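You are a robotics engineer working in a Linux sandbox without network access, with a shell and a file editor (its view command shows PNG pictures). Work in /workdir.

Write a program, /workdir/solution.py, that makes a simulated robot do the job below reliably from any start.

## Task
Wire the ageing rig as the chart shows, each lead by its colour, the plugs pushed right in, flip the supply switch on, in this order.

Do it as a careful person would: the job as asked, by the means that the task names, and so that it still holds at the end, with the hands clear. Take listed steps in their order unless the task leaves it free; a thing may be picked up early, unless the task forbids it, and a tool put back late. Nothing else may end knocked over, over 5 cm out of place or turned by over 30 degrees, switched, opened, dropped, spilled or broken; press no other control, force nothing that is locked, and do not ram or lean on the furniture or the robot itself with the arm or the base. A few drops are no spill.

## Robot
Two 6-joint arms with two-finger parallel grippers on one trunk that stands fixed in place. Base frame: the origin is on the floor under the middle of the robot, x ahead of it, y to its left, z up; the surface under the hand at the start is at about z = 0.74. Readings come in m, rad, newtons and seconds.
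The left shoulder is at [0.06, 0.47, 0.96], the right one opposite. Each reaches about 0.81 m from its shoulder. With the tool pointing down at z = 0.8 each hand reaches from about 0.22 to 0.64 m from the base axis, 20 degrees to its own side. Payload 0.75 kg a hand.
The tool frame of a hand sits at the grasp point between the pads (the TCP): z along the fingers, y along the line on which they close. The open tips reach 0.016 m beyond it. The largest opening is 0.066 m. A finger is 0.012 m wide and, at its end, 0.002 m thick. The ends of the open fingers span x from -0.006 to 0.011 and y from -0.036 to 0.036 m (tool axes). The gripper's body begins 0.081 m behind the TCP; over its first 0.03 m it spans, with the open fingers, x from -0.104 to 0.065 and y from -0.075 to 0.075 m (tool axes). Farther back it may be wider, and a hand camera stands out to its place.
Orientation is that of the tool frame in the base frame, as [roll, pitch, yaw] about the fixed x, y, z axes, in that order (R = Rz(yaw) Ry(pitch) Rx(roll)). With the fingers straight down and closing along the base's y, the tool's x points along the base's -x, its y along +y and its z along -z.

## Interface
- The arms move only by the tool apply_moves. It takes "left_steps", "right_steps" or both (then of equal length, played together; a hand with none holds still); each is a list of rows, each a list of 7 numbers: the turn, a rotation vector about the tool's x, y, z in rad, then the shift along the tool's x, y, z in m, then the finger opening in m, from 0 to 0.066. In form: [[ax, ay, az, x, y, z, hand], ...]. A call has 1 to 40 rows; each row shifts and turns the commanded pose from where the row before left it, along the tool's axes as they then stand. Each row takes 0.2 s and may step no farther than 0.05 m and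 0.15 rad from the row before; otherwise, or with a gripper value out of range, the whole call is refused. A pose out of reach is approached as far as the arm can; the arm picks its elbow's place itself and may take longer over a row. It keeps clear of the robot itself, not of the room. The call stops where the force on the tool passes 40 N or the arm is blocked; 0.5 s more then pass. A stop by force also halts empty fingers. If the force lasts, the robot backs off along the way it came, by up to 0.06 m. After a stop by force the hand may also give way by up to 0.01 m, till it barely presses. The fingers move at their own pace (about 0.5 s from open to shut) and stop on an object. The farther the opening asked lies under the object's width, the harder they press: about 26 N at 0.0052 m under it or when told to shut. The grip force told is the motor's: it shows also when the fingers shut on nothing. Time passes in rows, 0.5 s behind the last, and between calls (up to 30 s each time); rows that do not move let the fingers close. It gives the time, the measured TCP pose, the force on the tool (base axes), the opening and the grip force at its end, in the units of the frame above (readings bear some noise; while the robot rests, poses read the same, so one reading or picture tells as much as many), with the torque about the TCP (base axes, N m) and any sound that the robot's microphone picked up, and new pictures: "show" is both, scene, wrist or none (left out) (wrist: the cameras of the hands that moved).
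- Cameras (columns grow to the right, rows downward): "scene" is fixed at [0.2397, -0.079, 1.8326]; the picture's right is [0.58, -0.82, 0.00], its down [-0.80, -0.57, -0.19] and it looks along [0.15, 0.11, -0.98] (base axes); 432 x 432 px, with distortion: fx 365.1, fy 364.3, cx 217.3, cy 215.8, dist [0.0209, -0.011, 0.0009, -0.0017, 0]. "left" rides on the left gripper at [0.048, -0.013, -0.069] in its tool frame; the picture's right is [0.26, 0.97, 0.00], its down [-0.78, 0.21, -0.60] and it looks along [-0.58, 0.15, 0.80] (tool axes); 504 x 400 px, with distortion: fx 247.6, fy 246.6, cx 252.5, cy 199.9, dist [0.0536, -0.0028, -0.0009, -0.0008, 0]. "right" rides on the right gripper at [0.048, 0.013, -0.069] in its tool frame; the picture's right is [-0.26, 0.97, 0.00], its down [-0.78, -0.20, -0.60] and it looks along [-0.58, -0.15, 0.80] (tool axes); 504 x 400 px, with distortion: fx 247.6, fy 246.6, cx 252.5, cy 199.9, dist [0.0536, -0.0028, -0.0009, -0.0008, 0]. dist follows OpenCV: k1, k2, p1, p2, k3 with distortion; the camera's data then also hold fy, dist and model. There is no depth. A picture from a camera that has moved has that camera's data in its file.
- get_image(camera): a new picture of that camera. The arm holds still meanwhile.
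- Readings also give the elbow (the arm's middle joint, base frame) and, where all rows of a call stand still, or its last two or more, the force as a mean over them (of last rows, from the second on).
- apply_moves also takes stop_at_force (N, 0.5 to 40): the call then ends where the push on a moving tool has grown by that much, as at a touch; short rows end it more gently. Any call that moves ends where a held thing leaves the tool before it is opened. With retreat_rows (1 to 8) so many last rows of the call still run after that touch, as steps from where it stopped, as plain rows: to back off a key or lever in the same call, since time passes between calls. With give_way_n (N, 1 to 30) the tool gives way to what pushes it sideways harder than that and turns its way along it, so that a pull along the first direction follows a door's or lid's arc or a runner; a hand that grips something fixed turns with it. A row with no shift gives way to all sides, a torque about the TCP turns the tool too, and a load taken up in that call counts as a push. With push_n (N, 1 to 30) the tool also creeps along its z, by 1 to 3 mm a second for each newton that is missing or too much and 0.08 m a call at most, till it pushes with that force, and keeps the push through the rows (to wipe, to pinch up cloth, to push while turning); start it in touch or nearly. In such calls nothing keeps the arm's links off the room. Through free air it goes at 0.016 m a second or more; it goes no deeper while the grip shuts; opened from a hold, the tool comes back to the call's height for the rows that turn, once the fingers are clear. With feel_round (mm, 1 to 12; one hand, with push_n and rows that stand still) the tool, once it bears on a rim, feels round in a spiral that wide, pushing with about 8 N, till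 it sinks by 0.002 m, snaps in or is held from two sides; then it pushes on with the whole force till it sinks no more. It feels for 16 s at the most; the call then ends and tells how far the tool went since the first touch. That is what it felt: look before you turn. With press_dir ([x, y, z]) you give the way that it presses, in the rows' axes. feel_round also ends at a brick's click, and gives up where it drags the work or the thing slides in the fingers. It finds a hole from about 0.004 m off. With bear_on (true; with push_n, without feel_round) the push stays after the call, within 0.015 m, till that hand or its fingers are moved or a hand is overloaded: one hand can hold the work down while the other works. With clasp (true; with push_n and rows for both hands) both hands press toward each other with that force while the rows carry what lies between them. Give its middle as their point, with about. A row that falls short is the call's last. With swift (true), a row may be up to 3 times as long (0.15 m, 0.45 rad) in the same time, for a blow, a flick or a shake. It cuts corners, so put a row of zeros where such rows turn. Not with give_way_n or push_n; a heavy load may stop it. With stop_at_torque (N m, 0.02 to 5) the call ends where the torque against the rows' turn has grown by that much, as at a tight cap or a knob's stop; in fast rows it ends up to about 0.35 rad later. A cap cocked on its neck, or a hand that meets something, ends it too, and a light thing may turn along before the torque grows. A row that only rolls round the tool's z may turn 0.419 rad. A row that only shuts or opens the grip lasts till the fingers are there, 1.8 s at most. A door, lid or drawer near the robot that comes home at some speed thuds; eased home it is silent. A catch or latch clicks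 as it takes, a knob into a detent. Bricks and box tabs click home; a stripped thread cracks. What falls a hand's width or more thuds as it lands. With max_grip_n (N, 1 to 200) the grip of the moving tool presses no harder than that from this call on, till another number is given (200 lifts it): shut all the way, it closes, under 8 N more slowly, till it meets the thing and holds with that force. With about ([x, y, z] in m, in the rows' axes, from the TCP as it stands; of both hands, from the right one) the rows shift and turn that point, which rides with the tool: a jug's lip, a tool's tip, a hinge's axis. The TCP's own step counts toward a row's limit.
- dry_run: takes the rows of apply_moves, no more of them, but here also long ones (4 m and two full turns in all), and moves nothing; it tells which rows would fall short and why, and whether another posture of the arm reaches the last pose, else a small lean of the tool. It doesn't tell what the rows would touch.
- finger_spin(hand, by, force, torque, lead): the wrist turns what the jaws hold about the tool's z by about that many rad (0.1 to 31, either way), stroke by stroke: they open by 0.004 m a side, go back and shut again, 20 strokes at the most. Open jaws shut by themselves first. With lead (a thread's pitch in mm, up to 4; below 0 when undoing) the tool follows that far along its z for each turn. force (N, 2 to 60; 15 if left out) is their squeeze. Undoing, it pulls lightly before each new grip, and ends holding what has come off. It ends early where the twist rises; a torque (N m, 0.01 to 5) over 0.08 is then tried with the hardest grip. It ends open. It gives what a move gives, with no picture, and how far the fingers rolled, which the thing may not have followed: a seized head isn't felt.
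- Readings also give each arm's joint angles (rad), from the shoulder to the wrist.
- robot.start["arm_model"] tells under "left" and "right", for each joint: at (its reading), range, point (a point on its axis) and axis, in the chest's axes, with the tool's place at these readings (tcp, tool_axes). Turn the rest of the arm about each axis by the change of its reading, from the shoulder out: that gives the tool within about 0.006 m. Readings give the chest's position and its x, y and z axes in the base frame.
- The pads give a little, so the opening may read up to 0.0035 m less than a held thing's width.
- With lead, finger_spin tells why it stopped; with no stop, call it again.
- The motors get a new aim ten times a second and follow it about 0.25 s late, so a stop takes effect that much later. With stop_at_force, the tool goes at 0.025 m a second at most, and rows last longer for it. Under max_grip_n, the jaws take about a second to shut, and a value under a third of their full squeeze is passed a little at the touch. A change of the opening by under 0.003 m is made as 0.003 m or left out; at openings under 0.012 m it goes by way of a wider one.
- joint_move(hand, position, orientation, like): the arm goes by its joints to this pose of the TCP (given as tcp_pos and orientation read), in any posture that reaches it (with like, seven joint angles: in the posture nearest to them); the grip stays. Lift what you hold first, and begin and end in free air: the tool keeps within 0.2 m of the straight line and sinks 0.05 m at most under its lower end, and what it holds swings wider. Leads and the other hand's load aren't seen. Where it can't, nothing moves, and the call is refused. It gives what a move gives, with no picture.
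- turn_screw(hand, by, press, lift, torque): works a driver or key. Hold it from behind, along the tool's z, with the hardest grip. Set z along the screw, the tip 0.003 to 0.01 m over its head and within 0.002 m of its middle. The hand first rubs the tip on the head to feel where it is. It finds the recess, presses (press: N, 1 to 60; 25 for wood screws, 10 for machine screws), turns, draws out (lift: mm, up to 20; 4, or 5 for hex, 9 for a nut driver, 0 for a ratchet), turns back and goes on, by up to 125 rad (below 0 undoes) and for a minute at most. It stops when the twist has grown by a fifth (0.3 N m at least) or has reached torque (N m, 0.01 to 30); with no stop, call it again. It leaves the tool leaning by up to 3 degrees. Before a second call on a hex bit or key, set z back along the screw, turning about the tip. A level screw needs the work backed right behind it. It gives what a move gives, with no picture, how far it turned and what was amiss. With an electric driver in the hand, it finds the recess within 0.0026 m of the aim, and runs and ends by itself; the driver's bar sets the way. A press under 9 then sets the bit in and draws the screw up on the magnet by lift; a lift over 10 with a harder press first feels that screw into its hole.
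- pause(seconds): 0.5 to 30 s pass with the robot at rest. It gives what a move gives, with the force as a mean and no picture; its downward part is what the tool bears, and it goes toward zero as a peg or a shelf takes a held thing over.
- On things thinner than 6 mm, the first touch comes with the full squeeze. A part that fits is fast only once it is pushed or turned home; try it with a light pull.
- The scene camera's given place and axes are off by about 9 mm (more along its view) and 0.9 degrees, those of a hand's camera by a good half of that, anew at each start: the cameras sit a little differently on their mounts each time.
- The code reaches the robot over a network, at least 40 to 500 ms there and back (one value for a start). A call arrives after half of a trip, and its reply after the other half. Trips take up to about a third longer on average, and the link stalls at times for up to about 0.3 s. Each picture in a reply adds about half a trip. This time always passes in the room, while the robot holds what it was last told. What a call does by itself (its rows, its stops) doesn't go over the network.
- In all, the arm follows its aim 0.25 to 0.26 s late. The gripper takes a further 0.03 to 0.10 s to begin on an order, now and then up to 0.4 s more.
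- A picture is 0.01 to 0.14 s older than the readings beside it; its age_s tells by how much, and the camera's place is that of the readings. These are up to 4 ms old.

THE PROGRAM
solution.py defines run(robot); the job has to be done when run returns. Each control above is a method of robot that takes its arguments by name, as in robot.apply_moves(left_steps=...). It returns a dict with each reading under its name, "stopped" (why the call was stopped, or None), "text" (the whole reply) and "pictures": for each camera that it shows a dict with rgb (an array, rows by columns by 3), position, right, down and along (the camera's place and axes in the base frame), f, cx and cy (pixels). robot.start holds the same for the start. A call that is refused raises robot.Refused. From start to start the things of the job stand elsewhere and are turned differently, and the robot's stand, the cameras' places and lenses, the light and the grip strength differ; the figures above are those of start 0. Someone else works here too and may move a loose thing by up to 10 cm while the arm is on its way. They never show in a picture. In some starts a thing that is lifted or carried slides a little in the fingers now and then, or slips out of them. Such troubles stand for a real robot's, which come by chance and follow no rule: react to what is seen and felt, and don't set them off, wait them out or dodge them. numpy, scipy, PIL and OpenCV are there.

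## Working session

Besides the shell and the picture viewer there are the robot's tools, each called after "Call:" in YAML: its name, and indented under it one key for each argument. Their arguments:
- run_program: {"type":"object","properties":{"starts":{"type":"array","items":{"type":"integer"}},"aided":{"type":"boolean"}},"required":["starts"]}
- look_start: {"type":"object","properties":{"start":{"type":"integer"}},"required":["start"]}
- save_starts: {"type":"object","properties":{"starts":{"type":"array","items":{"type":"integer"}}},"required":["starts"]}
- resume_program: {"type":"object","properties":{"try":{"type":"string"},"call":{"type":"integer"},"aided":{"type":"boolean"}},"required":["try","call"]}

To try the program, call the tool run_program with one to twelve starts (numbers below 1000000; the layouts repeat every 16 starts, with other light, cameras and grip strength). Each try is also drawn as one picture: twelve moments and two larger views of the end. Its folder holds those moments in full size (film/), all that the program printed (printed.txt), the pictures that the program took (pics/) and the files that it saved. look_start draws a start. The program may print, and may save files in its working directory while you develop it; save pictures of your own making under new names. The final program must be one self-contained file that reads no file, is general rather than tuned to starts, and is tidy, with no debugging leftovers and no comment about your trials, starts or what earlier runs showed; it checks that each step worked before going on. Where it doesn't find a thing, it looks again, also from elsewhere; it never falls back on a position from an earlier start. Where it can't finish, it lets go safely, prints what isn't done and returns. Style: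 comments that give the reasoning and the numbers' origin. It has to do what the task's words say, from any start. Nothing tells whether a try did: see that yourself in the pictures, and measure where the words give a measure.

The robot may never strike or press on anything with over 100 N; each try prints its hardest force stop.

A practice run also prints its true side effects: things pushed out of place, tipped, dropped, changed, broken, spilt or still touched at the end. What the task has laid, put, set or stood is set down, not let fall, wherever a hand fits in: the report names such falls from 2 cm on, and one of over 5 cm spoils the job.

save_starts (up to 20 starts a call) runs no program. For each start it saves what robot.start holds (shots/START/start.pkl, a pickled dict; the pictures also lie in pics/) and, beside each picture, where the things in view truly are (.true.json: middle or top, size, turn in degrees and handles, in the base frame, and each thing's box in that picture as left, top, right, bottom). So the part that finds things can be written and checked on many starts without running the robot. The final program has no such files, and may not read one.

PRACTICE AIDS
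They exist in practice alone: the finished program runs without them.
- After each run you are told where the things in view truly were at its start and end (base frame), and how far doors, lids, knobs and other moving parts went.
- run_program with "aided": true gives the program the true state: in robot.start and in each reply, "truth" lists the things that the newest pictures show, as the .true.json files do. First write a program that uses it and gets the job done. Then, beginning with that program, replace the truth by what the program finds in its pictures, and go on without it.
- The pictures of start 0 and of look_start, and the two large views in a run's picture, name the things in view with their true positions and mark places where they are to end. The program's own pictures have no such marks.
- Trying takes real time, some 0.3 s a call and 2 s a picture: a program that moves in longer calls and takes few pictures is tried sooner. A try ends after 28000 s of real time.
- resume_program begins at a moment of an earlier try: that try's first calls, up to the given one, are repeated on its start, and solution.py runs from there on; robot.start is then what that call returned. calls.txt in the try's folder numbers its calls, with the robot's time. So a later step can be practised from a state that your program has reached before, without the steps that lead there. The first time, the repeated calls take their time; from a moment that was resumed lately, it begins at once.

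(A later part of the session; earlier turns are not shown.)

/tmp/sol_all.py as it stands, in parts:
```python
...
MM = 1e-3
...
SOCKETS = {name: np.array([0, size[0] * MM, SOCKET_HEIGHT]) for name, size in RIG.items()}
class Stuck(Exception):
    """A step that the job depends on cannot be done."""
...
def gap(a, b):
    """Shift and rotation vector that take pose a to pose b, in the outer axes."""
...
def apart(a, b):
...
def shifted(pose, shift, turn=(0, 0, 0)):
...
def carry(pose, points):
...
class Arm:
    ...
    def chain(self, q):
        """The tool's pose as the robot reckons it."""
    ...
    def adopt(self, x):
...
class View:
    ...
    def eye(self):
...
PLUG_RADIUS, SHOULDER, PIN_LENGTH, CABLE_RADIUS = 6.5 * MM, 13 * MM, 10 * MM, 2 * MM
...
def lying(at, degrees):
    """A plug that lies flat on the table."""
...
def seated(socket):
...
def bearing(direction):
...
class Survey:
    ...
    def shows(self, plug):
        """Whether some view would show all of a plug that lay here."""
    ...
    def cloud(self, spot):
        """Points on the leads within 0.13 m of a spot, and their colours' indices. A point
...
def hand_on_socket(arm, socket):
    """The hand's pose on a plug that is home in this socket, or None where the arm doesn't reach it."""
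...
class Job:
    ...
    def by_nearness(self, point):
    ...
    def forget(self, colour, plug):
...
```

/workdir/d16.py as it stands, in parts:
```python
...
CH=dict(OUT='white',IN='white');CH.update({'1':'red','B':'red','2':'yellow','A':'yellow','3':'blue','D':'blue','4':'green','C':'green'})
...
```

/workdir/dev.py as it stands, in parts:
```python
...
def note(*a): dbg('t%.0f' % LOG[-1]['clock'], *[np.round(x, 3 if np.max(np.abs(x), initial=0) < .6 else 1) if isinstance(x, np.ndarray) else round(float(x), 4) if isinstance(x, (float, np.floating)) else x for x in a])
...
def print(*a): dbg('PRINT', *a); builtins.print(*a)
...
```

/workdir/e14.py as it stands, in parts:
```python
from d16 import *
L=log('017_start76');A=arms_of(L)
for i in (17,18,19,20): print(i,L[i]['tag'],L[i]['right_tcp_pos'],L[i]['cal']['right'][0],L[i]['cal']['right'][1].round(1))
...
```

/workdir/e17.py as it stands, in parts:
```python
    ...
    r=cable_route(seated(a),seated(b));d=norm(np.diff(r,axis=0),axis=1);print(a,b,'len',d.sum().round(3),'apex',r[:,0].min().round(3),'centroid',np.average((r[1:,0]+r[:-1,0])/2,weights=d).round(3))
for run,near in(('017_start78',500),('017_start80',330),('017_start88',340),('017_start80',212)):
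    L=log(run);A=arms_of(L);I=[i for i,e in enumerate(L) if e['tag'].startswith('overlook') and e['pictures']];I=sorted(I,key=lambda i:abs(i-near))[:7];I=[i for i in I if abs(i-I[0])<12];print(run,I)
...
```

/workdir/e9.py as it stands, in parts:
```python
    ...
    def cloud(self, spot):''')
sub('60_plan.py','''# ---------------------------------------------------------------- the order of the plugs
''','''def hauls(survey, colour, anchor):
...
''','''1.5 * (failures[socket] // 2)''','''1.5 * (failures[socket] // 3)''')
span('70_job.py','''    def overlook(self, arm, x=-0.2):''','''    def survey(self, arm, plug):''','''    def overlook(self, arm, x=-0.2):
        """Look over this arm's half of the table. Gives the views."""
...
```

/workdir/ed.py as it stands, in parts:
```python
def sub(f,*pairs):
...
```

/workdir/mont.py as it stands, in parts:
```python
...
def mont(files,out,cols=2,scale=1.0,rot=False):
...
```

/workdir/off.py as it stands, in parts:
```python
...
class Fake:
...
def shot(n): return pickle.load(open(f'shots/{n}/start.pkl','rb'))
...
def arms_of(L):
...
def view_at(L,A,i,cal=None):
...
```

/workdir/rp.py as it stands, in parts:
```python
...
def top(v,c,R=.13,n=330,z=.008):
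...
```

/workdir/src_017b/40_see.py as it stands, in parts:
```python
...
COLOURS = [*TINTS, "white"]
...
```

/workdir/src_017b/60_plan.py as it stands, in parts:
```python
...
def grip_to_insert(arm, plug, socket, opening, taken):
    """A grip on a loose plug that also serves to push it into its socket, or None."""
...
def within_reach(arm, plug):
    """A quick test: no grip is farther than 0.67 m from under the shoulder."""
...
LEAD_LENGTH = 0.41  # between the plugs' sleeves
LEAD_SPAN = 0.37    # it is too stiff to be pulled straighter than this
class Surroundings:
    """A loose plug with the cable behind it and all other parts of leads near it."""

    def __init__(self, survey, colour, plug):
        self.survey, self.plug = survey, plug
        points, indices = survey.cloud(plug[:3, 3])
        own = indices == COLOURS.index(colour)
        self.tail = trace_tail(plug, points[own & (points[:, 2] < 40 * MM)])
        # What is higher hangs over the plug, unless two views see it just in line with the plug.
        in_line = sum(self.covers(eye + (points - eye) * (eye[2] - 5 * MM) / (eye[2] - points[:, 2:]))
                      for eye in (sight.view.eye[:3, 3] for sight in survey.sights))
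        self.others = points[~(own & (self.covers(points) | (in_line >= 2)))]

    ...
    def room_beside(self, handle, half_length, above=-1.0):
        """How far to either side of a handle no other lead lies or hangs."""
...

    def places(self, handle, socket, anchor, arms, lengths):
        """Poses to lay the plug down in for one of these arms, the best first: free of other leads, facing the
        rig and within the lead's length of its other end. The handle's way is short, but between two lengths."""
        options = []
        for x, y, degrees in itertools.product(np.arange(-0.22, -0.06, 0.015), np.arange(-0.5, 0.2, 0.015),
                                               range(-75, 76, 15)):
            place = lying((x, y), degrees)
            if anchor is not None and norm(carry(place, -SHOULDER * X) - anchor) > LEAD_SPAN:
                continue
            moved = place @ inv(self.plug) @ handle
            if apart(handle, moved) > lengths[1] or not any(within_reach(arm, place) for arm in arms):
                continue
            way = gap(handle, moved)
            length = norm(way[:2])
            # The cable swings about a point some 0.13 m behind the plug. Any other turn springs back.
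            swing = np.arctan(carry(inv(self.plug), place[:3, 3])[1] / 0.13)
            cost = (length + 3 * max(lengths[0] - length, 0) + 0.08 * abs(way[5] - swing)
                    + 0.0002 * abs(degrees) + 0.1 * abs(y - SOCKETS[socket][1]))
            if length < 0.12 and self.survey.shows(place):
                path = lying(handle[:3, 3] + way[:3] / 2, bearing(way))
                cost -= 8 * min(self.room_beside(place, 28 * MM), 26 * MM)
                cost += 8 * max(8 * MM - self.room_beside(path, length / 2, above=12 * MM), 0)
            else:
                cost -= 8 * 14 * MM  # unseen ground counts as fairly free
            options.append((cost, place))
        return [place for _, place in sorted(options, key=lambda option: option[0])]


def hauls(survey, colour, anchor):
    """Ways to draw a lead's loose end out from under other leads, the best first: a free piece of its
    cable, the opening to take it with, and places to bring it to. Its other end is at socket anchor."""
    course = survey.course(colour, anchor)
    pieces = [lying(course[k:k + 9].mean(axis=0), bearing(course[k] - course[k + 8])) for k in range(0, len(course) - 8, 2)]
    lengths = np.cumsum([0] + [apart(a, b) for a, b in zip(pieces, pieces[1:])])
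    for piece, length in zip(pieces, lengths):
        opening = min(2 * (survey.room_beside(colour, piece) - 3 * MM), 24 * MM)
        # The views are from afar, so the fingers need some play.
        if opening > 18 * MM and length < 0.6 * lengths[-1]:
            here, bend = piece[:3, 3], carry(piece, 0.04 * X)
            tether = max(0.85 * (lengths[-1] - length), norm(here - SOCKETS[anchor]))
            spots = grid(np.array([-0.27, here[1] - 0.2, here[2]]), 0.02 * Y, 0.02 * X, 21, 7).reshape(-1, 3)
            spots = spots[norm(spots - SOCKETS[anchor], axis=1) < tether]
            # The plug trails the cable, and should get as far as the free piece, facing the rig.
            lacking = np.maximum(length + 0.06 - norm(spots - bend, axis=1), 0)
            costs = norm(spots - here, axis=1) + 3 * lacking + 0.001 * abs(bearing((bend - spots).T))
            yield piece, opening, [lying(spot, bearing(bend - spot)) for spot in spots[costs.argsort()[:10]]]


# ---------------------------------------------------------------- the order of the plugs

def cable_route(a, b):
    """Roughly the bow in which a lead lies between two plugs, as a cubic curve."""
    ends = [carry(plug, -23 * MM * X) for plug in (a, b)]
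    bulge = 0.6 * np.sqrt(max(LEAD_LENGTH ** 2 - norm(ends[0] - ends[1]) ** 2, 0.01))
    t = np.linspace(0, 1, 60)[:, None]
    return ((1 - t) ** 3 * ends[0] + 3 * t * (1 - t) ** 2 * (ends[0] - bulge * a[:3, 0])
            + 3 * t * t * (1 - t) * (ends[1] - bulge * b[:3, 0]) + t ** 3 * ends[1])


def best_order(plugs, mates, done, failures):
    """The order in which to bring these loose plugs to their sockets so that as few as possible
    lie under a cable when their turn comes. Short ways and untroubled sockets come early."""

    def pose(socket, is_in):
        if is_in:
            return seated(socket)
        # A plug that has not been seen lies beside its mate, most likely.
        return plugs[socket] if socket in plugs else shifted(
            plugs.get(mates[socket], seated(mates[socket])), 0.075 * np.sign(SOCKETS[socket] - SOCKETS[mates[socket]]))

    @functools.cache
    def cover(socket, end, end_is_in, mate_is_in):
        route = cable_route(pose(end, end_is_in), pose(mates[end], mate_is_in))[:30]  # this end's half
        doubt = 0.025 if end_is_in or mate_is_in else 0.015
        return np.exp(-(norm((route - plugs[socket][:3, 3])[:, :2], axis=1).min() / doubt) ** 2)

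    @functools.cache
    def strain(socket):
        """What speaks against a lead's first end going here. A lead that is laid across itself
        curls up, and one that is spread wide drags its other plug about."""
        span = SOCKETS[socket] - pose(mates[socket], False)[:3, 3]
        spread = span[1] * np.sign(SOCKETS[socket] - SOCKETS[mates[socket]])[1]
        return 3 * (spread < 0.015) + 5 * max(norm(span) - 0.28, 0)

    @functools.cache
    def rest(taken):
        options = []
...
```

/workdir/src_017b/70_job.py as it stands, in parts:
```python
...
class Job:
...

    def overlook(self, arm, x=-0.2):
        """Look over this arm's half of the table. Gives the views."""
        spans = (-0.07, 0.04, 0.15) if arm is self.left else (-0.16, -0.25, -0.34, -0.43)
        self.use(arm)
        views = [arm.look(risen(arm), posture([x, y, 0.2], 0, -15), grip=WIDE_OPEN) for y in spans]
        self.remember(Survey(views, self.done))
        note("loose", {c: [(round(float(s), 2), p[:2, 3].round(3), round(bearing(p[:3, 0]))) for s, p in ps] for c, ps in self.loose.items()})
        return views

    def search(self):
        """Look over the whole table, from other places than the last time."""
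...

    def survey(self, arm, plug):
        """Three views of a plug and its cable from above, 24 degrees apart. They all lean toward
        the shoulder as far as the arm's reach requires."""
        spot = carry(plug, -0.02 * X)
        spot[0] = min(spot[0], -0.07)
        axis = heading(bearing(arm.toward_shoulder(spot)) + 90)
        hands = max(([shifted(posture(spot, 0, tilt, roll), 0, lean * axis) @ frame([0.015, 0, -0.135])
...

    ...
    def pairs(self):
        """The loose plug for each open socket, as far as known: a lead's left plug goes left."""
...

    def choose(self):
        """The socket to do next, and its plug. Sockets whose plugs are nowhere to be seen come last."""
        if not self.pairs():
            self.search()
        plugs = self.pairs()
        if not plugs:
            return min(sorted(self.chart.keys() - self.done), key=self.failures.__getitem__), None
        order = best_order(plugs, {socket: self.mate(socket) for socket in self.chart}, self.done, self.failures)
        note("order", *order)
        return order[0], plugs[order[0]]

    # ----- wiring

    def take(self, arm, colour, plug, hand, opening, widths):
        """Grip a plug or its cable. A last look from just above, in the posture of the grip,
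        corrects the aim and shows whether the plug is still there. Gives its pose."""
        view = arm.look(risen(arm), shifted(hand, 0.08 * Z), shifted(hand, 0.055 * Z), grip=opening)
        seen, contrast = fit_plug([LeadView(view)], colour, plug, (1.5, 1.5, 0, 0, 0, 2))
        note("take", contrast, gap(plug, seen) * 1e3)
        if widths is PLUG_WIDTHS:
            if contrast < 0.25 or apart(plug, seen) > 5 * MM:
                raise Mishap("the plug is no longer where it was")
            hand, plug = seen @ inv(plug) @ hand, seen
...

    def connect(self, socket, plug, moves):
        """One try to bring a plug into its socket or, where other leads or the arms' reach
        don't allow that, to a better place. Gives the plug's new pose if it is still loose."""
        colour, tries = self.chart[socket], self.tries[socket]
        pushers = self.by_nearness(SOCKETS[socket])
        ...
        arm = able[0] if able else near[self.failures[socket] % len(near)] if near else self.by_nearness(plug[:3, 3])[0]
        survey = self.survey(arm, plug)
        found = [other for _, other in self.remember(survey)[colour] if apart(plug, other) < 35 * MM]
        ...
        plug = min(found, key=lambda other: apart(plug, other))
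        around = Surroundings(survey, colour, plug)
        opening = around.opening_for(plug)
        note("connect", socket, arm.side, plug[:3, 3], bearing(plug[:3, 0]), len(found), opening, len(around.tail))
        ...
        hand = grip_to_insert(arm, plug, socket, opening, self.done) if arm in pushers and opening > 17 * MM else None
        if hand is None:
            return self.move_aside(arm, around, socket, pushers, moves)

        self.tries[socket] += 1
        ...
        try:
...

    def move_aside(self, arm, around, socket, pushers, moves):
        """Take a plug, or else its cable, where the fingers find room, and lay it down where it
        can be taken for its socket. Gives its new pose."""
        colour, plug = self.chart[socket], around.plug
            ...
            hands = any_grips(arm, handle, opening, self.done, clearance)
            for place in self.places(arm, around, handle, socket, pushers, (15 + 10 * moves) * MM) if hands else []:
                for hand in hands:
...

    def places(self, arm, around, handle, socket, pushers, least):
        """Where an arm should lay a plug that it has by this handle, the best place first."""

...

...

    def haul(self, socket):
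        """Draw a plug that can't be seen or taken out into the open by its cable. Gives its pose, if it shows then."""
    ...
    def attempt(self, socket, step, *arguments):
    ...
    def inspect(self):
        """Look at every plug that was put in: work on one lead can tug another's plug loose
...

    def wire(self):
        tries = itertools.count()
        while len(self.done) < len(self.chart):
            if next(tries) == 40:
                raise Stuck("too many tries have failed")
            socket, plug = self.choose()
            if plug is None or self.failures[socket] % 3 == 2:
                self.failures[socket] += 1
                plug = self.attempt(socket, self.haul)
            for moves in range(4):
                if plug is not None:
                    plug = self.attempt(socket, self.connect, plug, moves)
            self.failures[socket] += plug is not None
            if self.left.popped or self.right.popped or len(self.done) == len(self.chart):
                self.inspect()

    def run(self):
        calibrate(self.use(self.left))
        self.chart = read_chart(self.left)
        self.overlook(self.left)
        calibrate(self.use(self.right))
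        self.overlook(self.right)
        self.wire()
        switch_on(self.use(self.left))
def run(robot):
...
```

View /workdir/v/a.png

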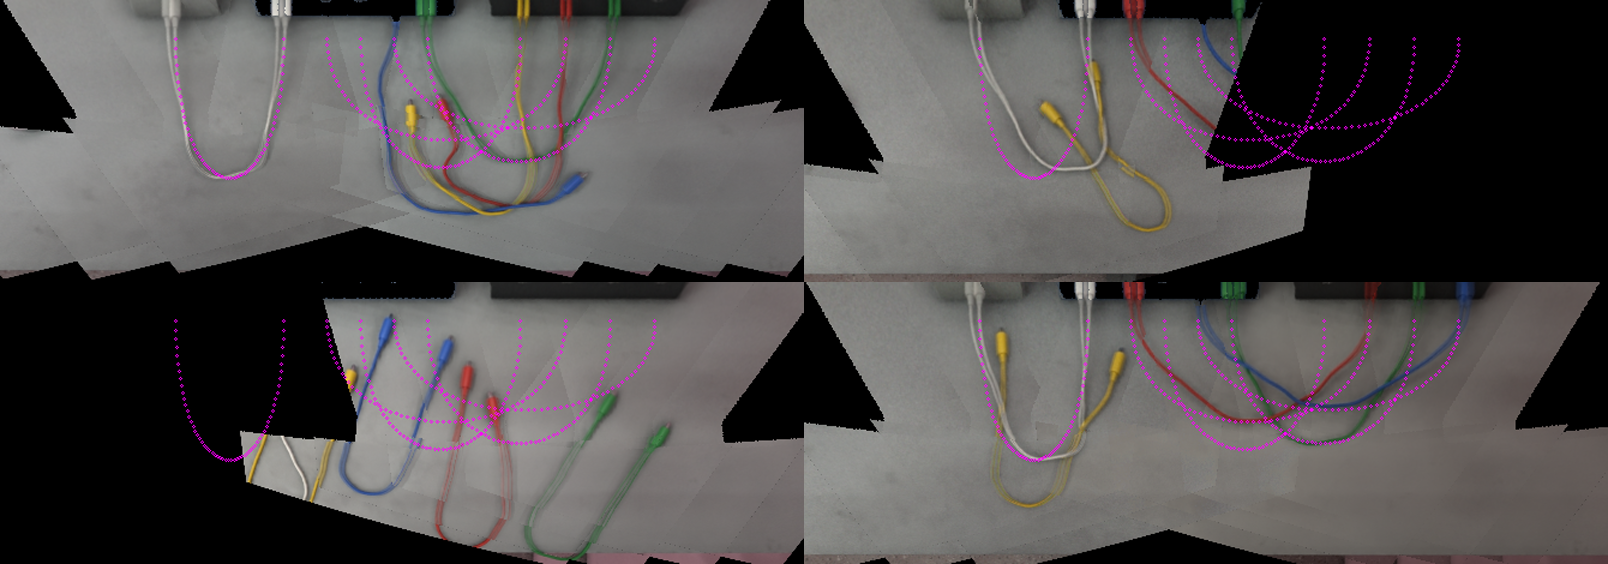

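```bash
cd /workdir && python3 - <<'E'
from ed import *
span('60_plan.py','# ---------------------------------------------------------------- the order of the plugs',None,'''# ---------------------------------------------------------------- the order of the plugs
#
# A lead that is laid over another's loose plug traps it: once that plug is carried out over the
# top, the two cables are wound round each other and get too short. So the leads are laid one at
# a time, and the ground that each will enclose is cleared of other plugs first.

@functools.cache
def bow(ends):
    """The outline (in mm) of the ground that a lead between two sockets encloses. This cubic curve
    matches the cable to within 15 mm."""
    a, b = (carry(seated(end), -23 * MM * X) for end in ends)
    bulge = 0.6 * np.sqrt(max(LEAD_LENGTH ** 2 - norm(a - b) ** 2, 0.01))
    t = np.linspace(0, 1, 30)[:, None]
    cable = a + t * t * (3 - 2 * t) * (b - a) - 3 * t * (1 - t) * bulge * X
    return (np.vstack([SOCKETS[ends[0]], cable, SOCKETS[ends[1]]])[:, :2] / MM).astype(np.float32)


def enclosed(plug, leads, margin=15 * MM):
    """Whether a plug lies in the bow of one of these leads, or within a margin of it."""
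    return any(cv2.pointPolygonTest(bow(ends), plug[:2, 3] / MM, True) * MM > -margin for ends in leads)


def laying_order(chart):
    """Each lead's two sockets. The supply's lead comes first, as its neighbours would drag it
    far off; then the widest, whose bow is the shallowest and the soonest cleared."""
    leads = [tuple(socket for socket in SOCKETS if chart[socket] == colour) for colour in COLOURS]
    return sorted(leads, key=lambda ends: ("OUT" not in ends, -norm(SOCKETS[ends[0]] - SOCKETS[ends[1]])))


def strain(socket, plug, mate, other_plug):
    """What speaks against a lead's first end going to this socket. A lead that is laid across
    itself curls up, and one that is spread wide drags its other plug about."""
    span = SOCKETS[socket] - other_plug[:3, 3]
    spread = span[1] * np.sign(SOCKETS[socket] - SOCKETS[mate])[1]
    return 3 * (spread < 0.02) + 5 * max(norm(span) - 0.28, 0) + 0.05 * norm(SOCKETS[socket] - plug[:3, 3])


''')
span('60_plan.py','    def places(self, handle','def hauls','''    def places(self, handle, drawback, least, most=np.inf):
        """Poses to lay the plug down in, the best first: free of other leads, facing the rig, and with a
        short way for the handle, though between two lengths. drawback adds to a pose's cost, which counts in m."""
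        options = []
        for x, y, degrees in itertools.product(np.arange(-0.235, -0.06, 0.015), np.arange(-0.5, 0.2, 0.015),
                                               range(-75, 76, 15)):
            place = lying((x, y), degrees)
            moved = place @ inv(self.plug) @ handle
            if apart(handle, moved) > most or (cost := drawback(place)) == np.inf:
                continue
            way = gap(handle, moved)
            length = norm(way[:2])
            # The cable swings about a point some 0.13 m behind the plug. Any other turn springs back.
            swing = np.arctan(carry(inv(self.plug), place[:3, 3])[1] / 0.13)
            cost += length + 3 * max(least - length, 0) + 0.08 * abs(way[5] - swing) + 0.0002 * abs(degrees)
            if norm(place[:3, 3] - self.middle) < 0.12 and self.survey.shows(place):
                path = lying(handle[:3, 3] + way[:3] / 2, bearing(way))
                cost -= 8 * min(self.room_beside(place, 28 * MM), 26 * MM)
                cost += 8 * max(8 * MM - self.room_beside(path, length / 2, above=12 * MM), 0)
            else:
                cost -= 8 * 14 * MM  # unseen ground counts as fairly free
            options.append((cost, place))
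        return [place for _, place in sorted(options, key=lambda option: option[0])]


''')
sub('60_plan.py','''    def __init__(self, survey, colour, plug):
        self.survey, self.plug = survey, plug
        points, indices = survey.cloud(plug[:3, 3])
''','''    def __init__(self, survey, colour, plug):
        self.survey, self.plug = survey, plug
        self.middle = np.minimum(plug[:3, 3], [-0.125, 1, 1])  # no lead lies beyond the rig's front
        points, indices = survey.cloud(self.middle)
''')
span('70_job.py','    def choose(self)','    # ----- wiring','''    def choose(self):
        """The socket to work for next, its plug (None if that is nowhere to be seen), and the
        leads that have to be laid before it goes in."""
        plugs = self.pairs()
        # A lead with a plug that doesn't show waits: laying the others may uncover that.
        queue = sorted((ends for ends in laying_order(self.chart) if not self.done.issuperset(ends)),
                       key=lambda ends: (plugs.keys().isdisjoint(ends), not self.done.union(plugs).issuperset(ends)))
        left, right = (SOCKETS[end][1] for end in queue[0])
        spanned = {socket for socket in SOCKETS if right < SOCKETS[socket][1] < left}
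        # What is cleared last lies on top, so that should be the lead that comes next.
        for turn in range(len(queue) - 1, 0, -1):
            for socket in sorted(plugs.keys() & queue[turn], key=lambda end: apart(plugs[end], seated(end))):
                if enclosed(plugs[socket], queue[:1]) and self.failures[socket] < 2:
                    # A lead that has to cross this one anyway may as well come out from under it.
                    goes_in = spanned.intersection(queue[turn]) == {socket} and abs(plugs[socket][1, 3] - SOCKETS[socket][1]) < 0.1
                    return socket, plugs[socket], [] if goes_in and turn == 1 else queue[:turn]
        ends = [end for end in queue[0] if end in plugs]
        if len(ends) == 2:
            ends.sort(key=lambda end: strain(end, plugs[end], self.mate(end), plugs[self.mate(end)]))
        return (ends[0], plugs[ends[0]], []) if ends else (min(set(queue[0]) - self.done), None, [])

''')
sub('70_job.py','''    def survey(self, arm, plug):
        """Three views of a plug and its cable from above, 24 degrees apart. They all lean toward
        the shoulder as far as the arm's reach requires."""
        spot = carry(plug, -0.02 * X)
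        spot[0] = min(spot[0], -0.07)
''','''    def survey(self, arm, plug, back):
        """Three views of a plug and its cable from above, 24 degrees apart and aimed at least this far
        back from the rig. They all lean toward the shoulder as far as the arm's reach requires."""
        spot = carry(plug, -0.02 * X)
        spot[0] = min(spot[0], -back)
''','''    def connect(self, socket, plug, moves):
        """One try to bring a plug into its socket or, where other leads or the arms' reach
        don't allow that, to a better place. Gives the plug's new pose if it is still loose."""
''','''    def connect(self, socket, plug, before, moves):
        """One try to bring a plug into its socket or, where other leads or the arms' reach don't
        allow that, to a better place. If other leads come before it, it only has to get out of
        their way. Gives the plug's new pose if there is more to do or to check."""
''','survey = self.survey(arm, plug)','survey = self.survey(arm, plug, 0.12 if before else 0.07)',
'''        around = Surroundings(survey, colour, plug)
''','''        if before and not enclosed(plug, before):
            return None
        around = Surroundings(survey, colour, plug)
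''','''        if hand is None:
            return self.move_aside(arm, around, socket, pushers, moves)
''','''        if before or hand is None:
            return self.move_aside(arm, around, socket, lambda handle: self.places(
                arm, around, handle, socket, pushers, before, (15 + 10 * moves) * MM))
''','def move_aside(self, arm, around, socket, pushers, moves):','def move_aside(self, arm, around, socket, places_for):',
'''lay it down where it
        can be taken for its socket. Gives its new pose."""''','''lay it down in the best
        of the places for that handle which the arm reaches. Gives its new pose."""''',
'for place in self.places(arm, around, handle, socket, pushers, (15 + 10 * moves) * MM) if hands','for place in places_for(handle) if hands')
span('70_job.py','    def places(self, arm','    def haul(','''    def places(self, arm, around, handle, socket, pushers, before, least):
        """Where an arm should lay a plug that it has by this handle, the best place first."""
        mate, takers = self.mate(socket), pushers if handle is around.plug else [arm]
        laid = [ends for ends in laying_order(self.chart) if self.done.issuperset(ends)]

        def drawback(place):
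            span = norm(carry(place, -SHOULDER * X) - carry(seated(mate), -SHOULDER * X))
            if (mate in self.done and span > LEAD_SPAN or enclosed(place, before, 30 * MM)
                    or not any(within_reach(taker, place) for taker in takers)):
                return np.inf
            return 0.1 * abs(place[1, 3] - SOCKETS[socket][1]) + 0.06 * enclosed(place, laid)

        def suits(place):
            """Whether a pusher reaches the plug there, even if it comes to rest 12 mm farther off."""
            return any(grip_to_insert(pusher, shifted(place, -pusher.sign * 12 * MM * Y), socket, 24 * MM, self.done)
                       is not None for pusher in pushers if within_reach(pusher, place))

        if handle is around.plug:
            return filter(suits, around.places(handle, drawback, least)[:400])
        # Fingers that draw a cable sweep through other leads, so they go only a short way. If no
        # pusher reaches the plug there, it is at least free to be carried on.
        near = around.places(handle, drawback, least, 0.12 if before else 0.075)[:60]
        return itertools.chain(filter(suits, near), near)

''')
span('70_job.py','    def wire(self)','    def run(self)','''    def wire(self):
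        tries = itertools.count()
        while len(self.done) < len(self.chart):
            if next(tries) == 45:
                raise Stuck("too many tries have failed")
            socket, plug, before = self.choose()
            note("choose", socket, before)
            if plug is None or self.failures[socket] % 3 == 2:
                self.failures[socket] += 1
                plug = self.attempt(socket, self.haul)
            for moves in range(4):
                if plug is not None:
                    plug = self.attempt(socket, self.connect, plug, before, moves)
            self.failures[socket] += plug is not None
            if self.left.popped or self.right.popped or len(self.done) == len(self.chart):
                self.inspect()
            elif not {socket, self.mate(socket)} <= self.done:
                continue
            # A plug has come out, or a lead has been laid and may have shifted others.
            if len(self.done) < len(self.chart):
                self.search()

''')
E
cat src/40_see.py | sed -n 1,50p; ls shots | tr '\n' ' '; ls shots/0 shots/0/pics
```

```text
# ---------------------------------------------------------------- colours and the chart

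# Each lead's tint as tint() gives it against the grey table, measured in pictures.
TINTS = {"red": 0.85 * np.exp(0.05j), "yellow": 1.1 * np.exp(0.91j),
         "green": 0.5 * np.exp(2.27j), "blue": 0.72 * np.exp(-2.51j)}
COLOURS = [*TINTS, "white"]


def tint(rgb, neutral):
    """Hue and strength of colour as one complex number, free of the light's cast and of
    shading. Adding 10 keeps the grain of dark pixels colourless."""
    return np.log((rgb + 10) / (neutral + 10)) @ np.exp(2j * np.pi * np.arange(3) / 3)


def colour_index(tints, least):
    """Each pixel's place in COLOURS, or -1 where it has under this share of a lead's tint."""
    ratios = tints[..., None] / np.array(list(TINTS.values()))
    matches = (ratios.real > least) & (abs(np.angle(ratios)) < 0.4)  # red and yellow lie 0.86 apart
    return np.where(matches.any(axis=-1), matches.argmax(axis=-1), -1)


def chart_votes(view):
    """Orders in which eight thin coloured lines cross a line through the picture. In the chart
    that happens only under the row of terminals 1 to 4 and A to D."""
    wall = view.sample(grid(np.array([0.15, 0.15, 0.45]), -MM * Y, -MM * Z, 600, 380))
    paper = cv2.morphologyEx(cv2.blur(wall, (3, 3)), cv2.MORPH_CLOSE, np.ones((1, 15), np.uint8))
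    lines = colour_index(tint(cv2.blur(wall, (1, 3)), paper), 0.25)
    columns, votes = np.arange(600), Counter()
    for row, slope in itertools.product(range(380), np.linspace(-0.2, 0.2, 17)):
        scan = lines[np.clip(row + slope * (columns - 300), 0, 379).astype(int), columns]
        order = [index for index, run in itertools.groupby(scan.tolist()) if index >= 0 and len(list(run)) > 1]
        if sorted(order[:4]) == sorted(order[4:]) == [0, 1, 2, 3]:
            votes[tuple(order)] += 1
    return votes


def read_chart(arm):
    """The colour that belongs in each socket. Two views have to agree on it."""
    readings = Counter()
    for y, height, yaw, tilt in ((-65, 330, -20, 58), (-45, 330, -15, 62), (-45, 290, -25, 45),
                                 (-25, 330, -35, 60), (-65, 290, -5, 55), (-45, 360, -20, 68)):
        votes = chart_votes(arm.look(posture(MM * np.array([-112, y, height]), yaw, tilt)))
        for order, count in votes.most_common(1):
            readings[order] += count >= 20  # slanting lines through the tangle give a few stray votes
            if readings[order] == 2:
                # The one lead that is left over joins the two sockets that are left over.
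                return {"OUT": "white", "IN": "white", **{name: COLOURS[k] for name, k in zip("1234ABCD", order)}}
    raise Stuck("the chart could not be read")


0 1 10 11 12 13 14 15 16 17 18 19 2 3 4 5 6 7 73 74 8 9 shots/0:
pics
start.pkl

shots/0/pics:
000_left.json
000_left.png
000_left.true.json
000_right.json
000_right.png
000_right.true.json
000_scene.json
000_scene.png
000_scene.true.json
```

```bash
cd /workdir && cat > e18.py <<'E'
from rp import *
def truth(n):
    T={}
    for f in glob.glob(f'shots/{n}/pics/*.true.json')+glob.glob(f'shots/{n+16}/pics/*.true.json'):
        j=json.load(open(f));j=j if isinstance(j,list) else j.get('things',j)
        for t in j:
            c=np.array(t.get('centre',t.get('middle')))-ORG
            l=T.setdefault(t['name'],[])
            if all(norm(c-o)>.01 for o in l): l.append(c)
    out={}
    for col in COLOURS:
        ps=T.get(col+' plug',[]);h=bearing(np.mean(ps,axis=0)-T[col+' lead'][0]) if len(ps)==2 else 0
        out[col]=[(1,lying(p,h)) for p in ps]
    return out
class S:
    def shows(s,p): return True
for n in range(16):
    job=Job(Fake(shot(n)));job.chart=CH;job.loose=truth(n);o=[]
    if sum(map(len,job.loose.values()))<10: o.append('(missing)')
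    for a in job.arms: a.origin=ORG;a.adopt(a.unknowns)
    for _ in range(20):
        if len(job.done)==10: break
        s,p,before=job.choose()
        if p is not None: job.forget(CH[s],p)
        if not before: job.done.add(s);o.append(s);continue
        ar=Surroundings.__new__(Surroundings);ar.survey=S();ar.plug=p;ar.middle=np.minimum(p[:3,3],[-.125,1,1])
        ar.others=np.vstack([carry(q,np.outer(np.arange(-.19,.02,.001),X)) for l in job.loose.values() for _,q in l])
        pushers=[a for a in job.by_nearness(SOCKETS[s]) if hand_on_socket(a,s) is not None];t=time.time()
        pl=next(job.places(pushers[0],ar,p,s,pushers,before,.015),None)
        if pl is None: o.append(s+'!');job.failures[s]+=1;continue
        job.loose[CH[s]].append((1,pl));f=lambda q:"%.0f,%.0f,%.0f"%(q[0,3]*1e3,q[1,3]*1e3,bearing(q[:3,0]));o.append(f"[{s} {f(p)}>{f(pl)}]")
    print(n,*o,flush=True)
E
time python3 e18.py 2>&1 | tail -20
```

```text
0 [2 -66,109,-9>-85,175,15] [A -73,38,-9>-100,-35,15] IN OUT [4 -83,-408,3>-130,-455,-15] B [1 -90,-242,15>-175,-230,30] D 3 1 4 C A 2
1 [2 -60,-8,-21>-100,-35,-30] OUT IN [4 -128,-402,6>-160,-410,0] B [1 -134,-278,0>-175,-245,15] 3 D [A -89,-83,-21>-145,-50,-15] 1 4 C A 2
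2 [2 -75,21,-28>-160,-65,-75] IN OUT [C -129,-381,-8>-175,-395,-15] [4 -118,-302,-8>-190,-290,0] B [1 -47,-172,30>-70,-110,60] 3 D 1 C 4 A 2
3 [2 -87,41,-14>-145,-65,-60] OUT IN [4 -142,-373,20>-175,-365,30] [1 -54,-162,-5>-70,-95,15] [B -60,-242,-5>-175,-260,-15] 3 D 1 B C 4 A 2
4 [2 -82,-11,-5>-100,-35,-15] OUT IN [4 -123,-391,-1>-160,-410,-15] B [1 -119,-251,19>-175,-245,30] 3 D [A -75,-91,-5>-145,-65,0] 1 4 C A 2
5 [2 -65,1,-10>-100,-35,-30] IN OUT [4 -121,-389,20>-160,-410,15] B [1 -96,-257,26>-175,-260,45] 3 D [A -79,-78,-10>-145,-50,0] 1 4 C A 2
6 [2 -128,-5,6>-145,-20,0] IN OUT [C -50,-427,-1>-85,-485,-30] [4 -48,-347,-1>-160,-410,-30] [1 -136,-282,-16>-190,-305,-30] 3 D [A -119,-85,6>-145,-65,15] B 1 4 C A 2
7 [2 -60,9,-7>-190,-5,-15] IN OUT [C -89,-437,-9>-130,-455,-15] [4 -51,-367,-9>-175,-365,-15] B 3 D [A -76,-74,-7>-100,-35,15] 1 C 4 A 2
8 [2 -85,-4,-19>-100,-35,-30] IN OUT B [1 -107,-230,-5>-175,-215,0] 3 D [A -112,-80,-19>-145,-65,-15] 1 4 C A 2
9 OUT IN [4 -133,-394,28>-160,-410,30] B [1 -61,-275,10>-175,-260,30] 3 D [A -102,-77,28>-130,-50,45] 1 4 C A 2
10 [2 -117,-5,20>-145,-20,15] IN OUT [4 -119,-432,8>-130,-455,0] B [1 -113,-267,20>-175,-260,30] 3 D [A -103,-83,20>-145,-65,30] 1 4 C A 2
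11 [2 -110,6,10>-145,-20,0] OUT IN [4 -132,-404,24>-160,-410,30] B [1 -138,-240,-9>-175,-230,0] 3 D [A -96,-73,10>-100,-35,30] 1 4 C A 2
12 [2 -120,-2,0>-115,-35,-15] OUT IN B [1 -59,-276,-19>-160,-200,0] 3 D [A -120,-82,0>-160,-80,0] 1 4 C A 2
13 [2 -114,4,-5>-190,-5,0] IN OUT [4 -67,-441,20>-85,-485,0] B [1 -47,-285,1>-175,-245,15] 3 D [A -121,-75,-5>-145,-65,0] 1 4 C A 2
14 (missing) OUT IN [4 -77,-447,16>-85,-485,0] B [1 -117,-259,23>-175,-260,30] D 3 1 4 C 2 A
15 OUT IN [C -71,-369,9>-160,-410,0] [4 -81,-289,9>-190,-290,15] B [1 -58,-253,3>-160,-185,30] 3 D [A -84,-84,24>-145,-65,45] 1 C 4 A 2
real	0m27.210s
user	0m27.264s
sys	0m0.038s
```

```bash
cd /workdir && cat > e19.py <<'E'
from rp import *
ims=[]
for run,c in(('017_start88',(-.25,.02)),('017_start89',(-.26,-.13)),('017_start90',(-.25,-.15)),('017_start78',(-.24,-.09)),('017_start86',(-.23,-.28)),('017_start77',(-.23,0)),('017_start77',(-.22,-.28)),('017_start79',(-.21,-.31)),('017_start80',(-.2,.13)),('017_start76',(-.22,-.09))):
    L=log(run);A=arms_of(L);I=[i for i,e in enumerate(L[:40]) if e['tag'].startswith('overlook') and e['pictures']]
    v=min((view_at(L,A,i) for i in I),key=lambda v:abs(v.eye[1,3]-c[1]))
    im=top(v,c,.1,380,.003);cv2.putText(im,f"L{int(run[9:])%16}",(5,20),0,.6,(255,0,255),2);ims.append(im)
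mont(ims,'v/a.png',5,1)
E
python3 e19.py
```

```text
(no output)
```

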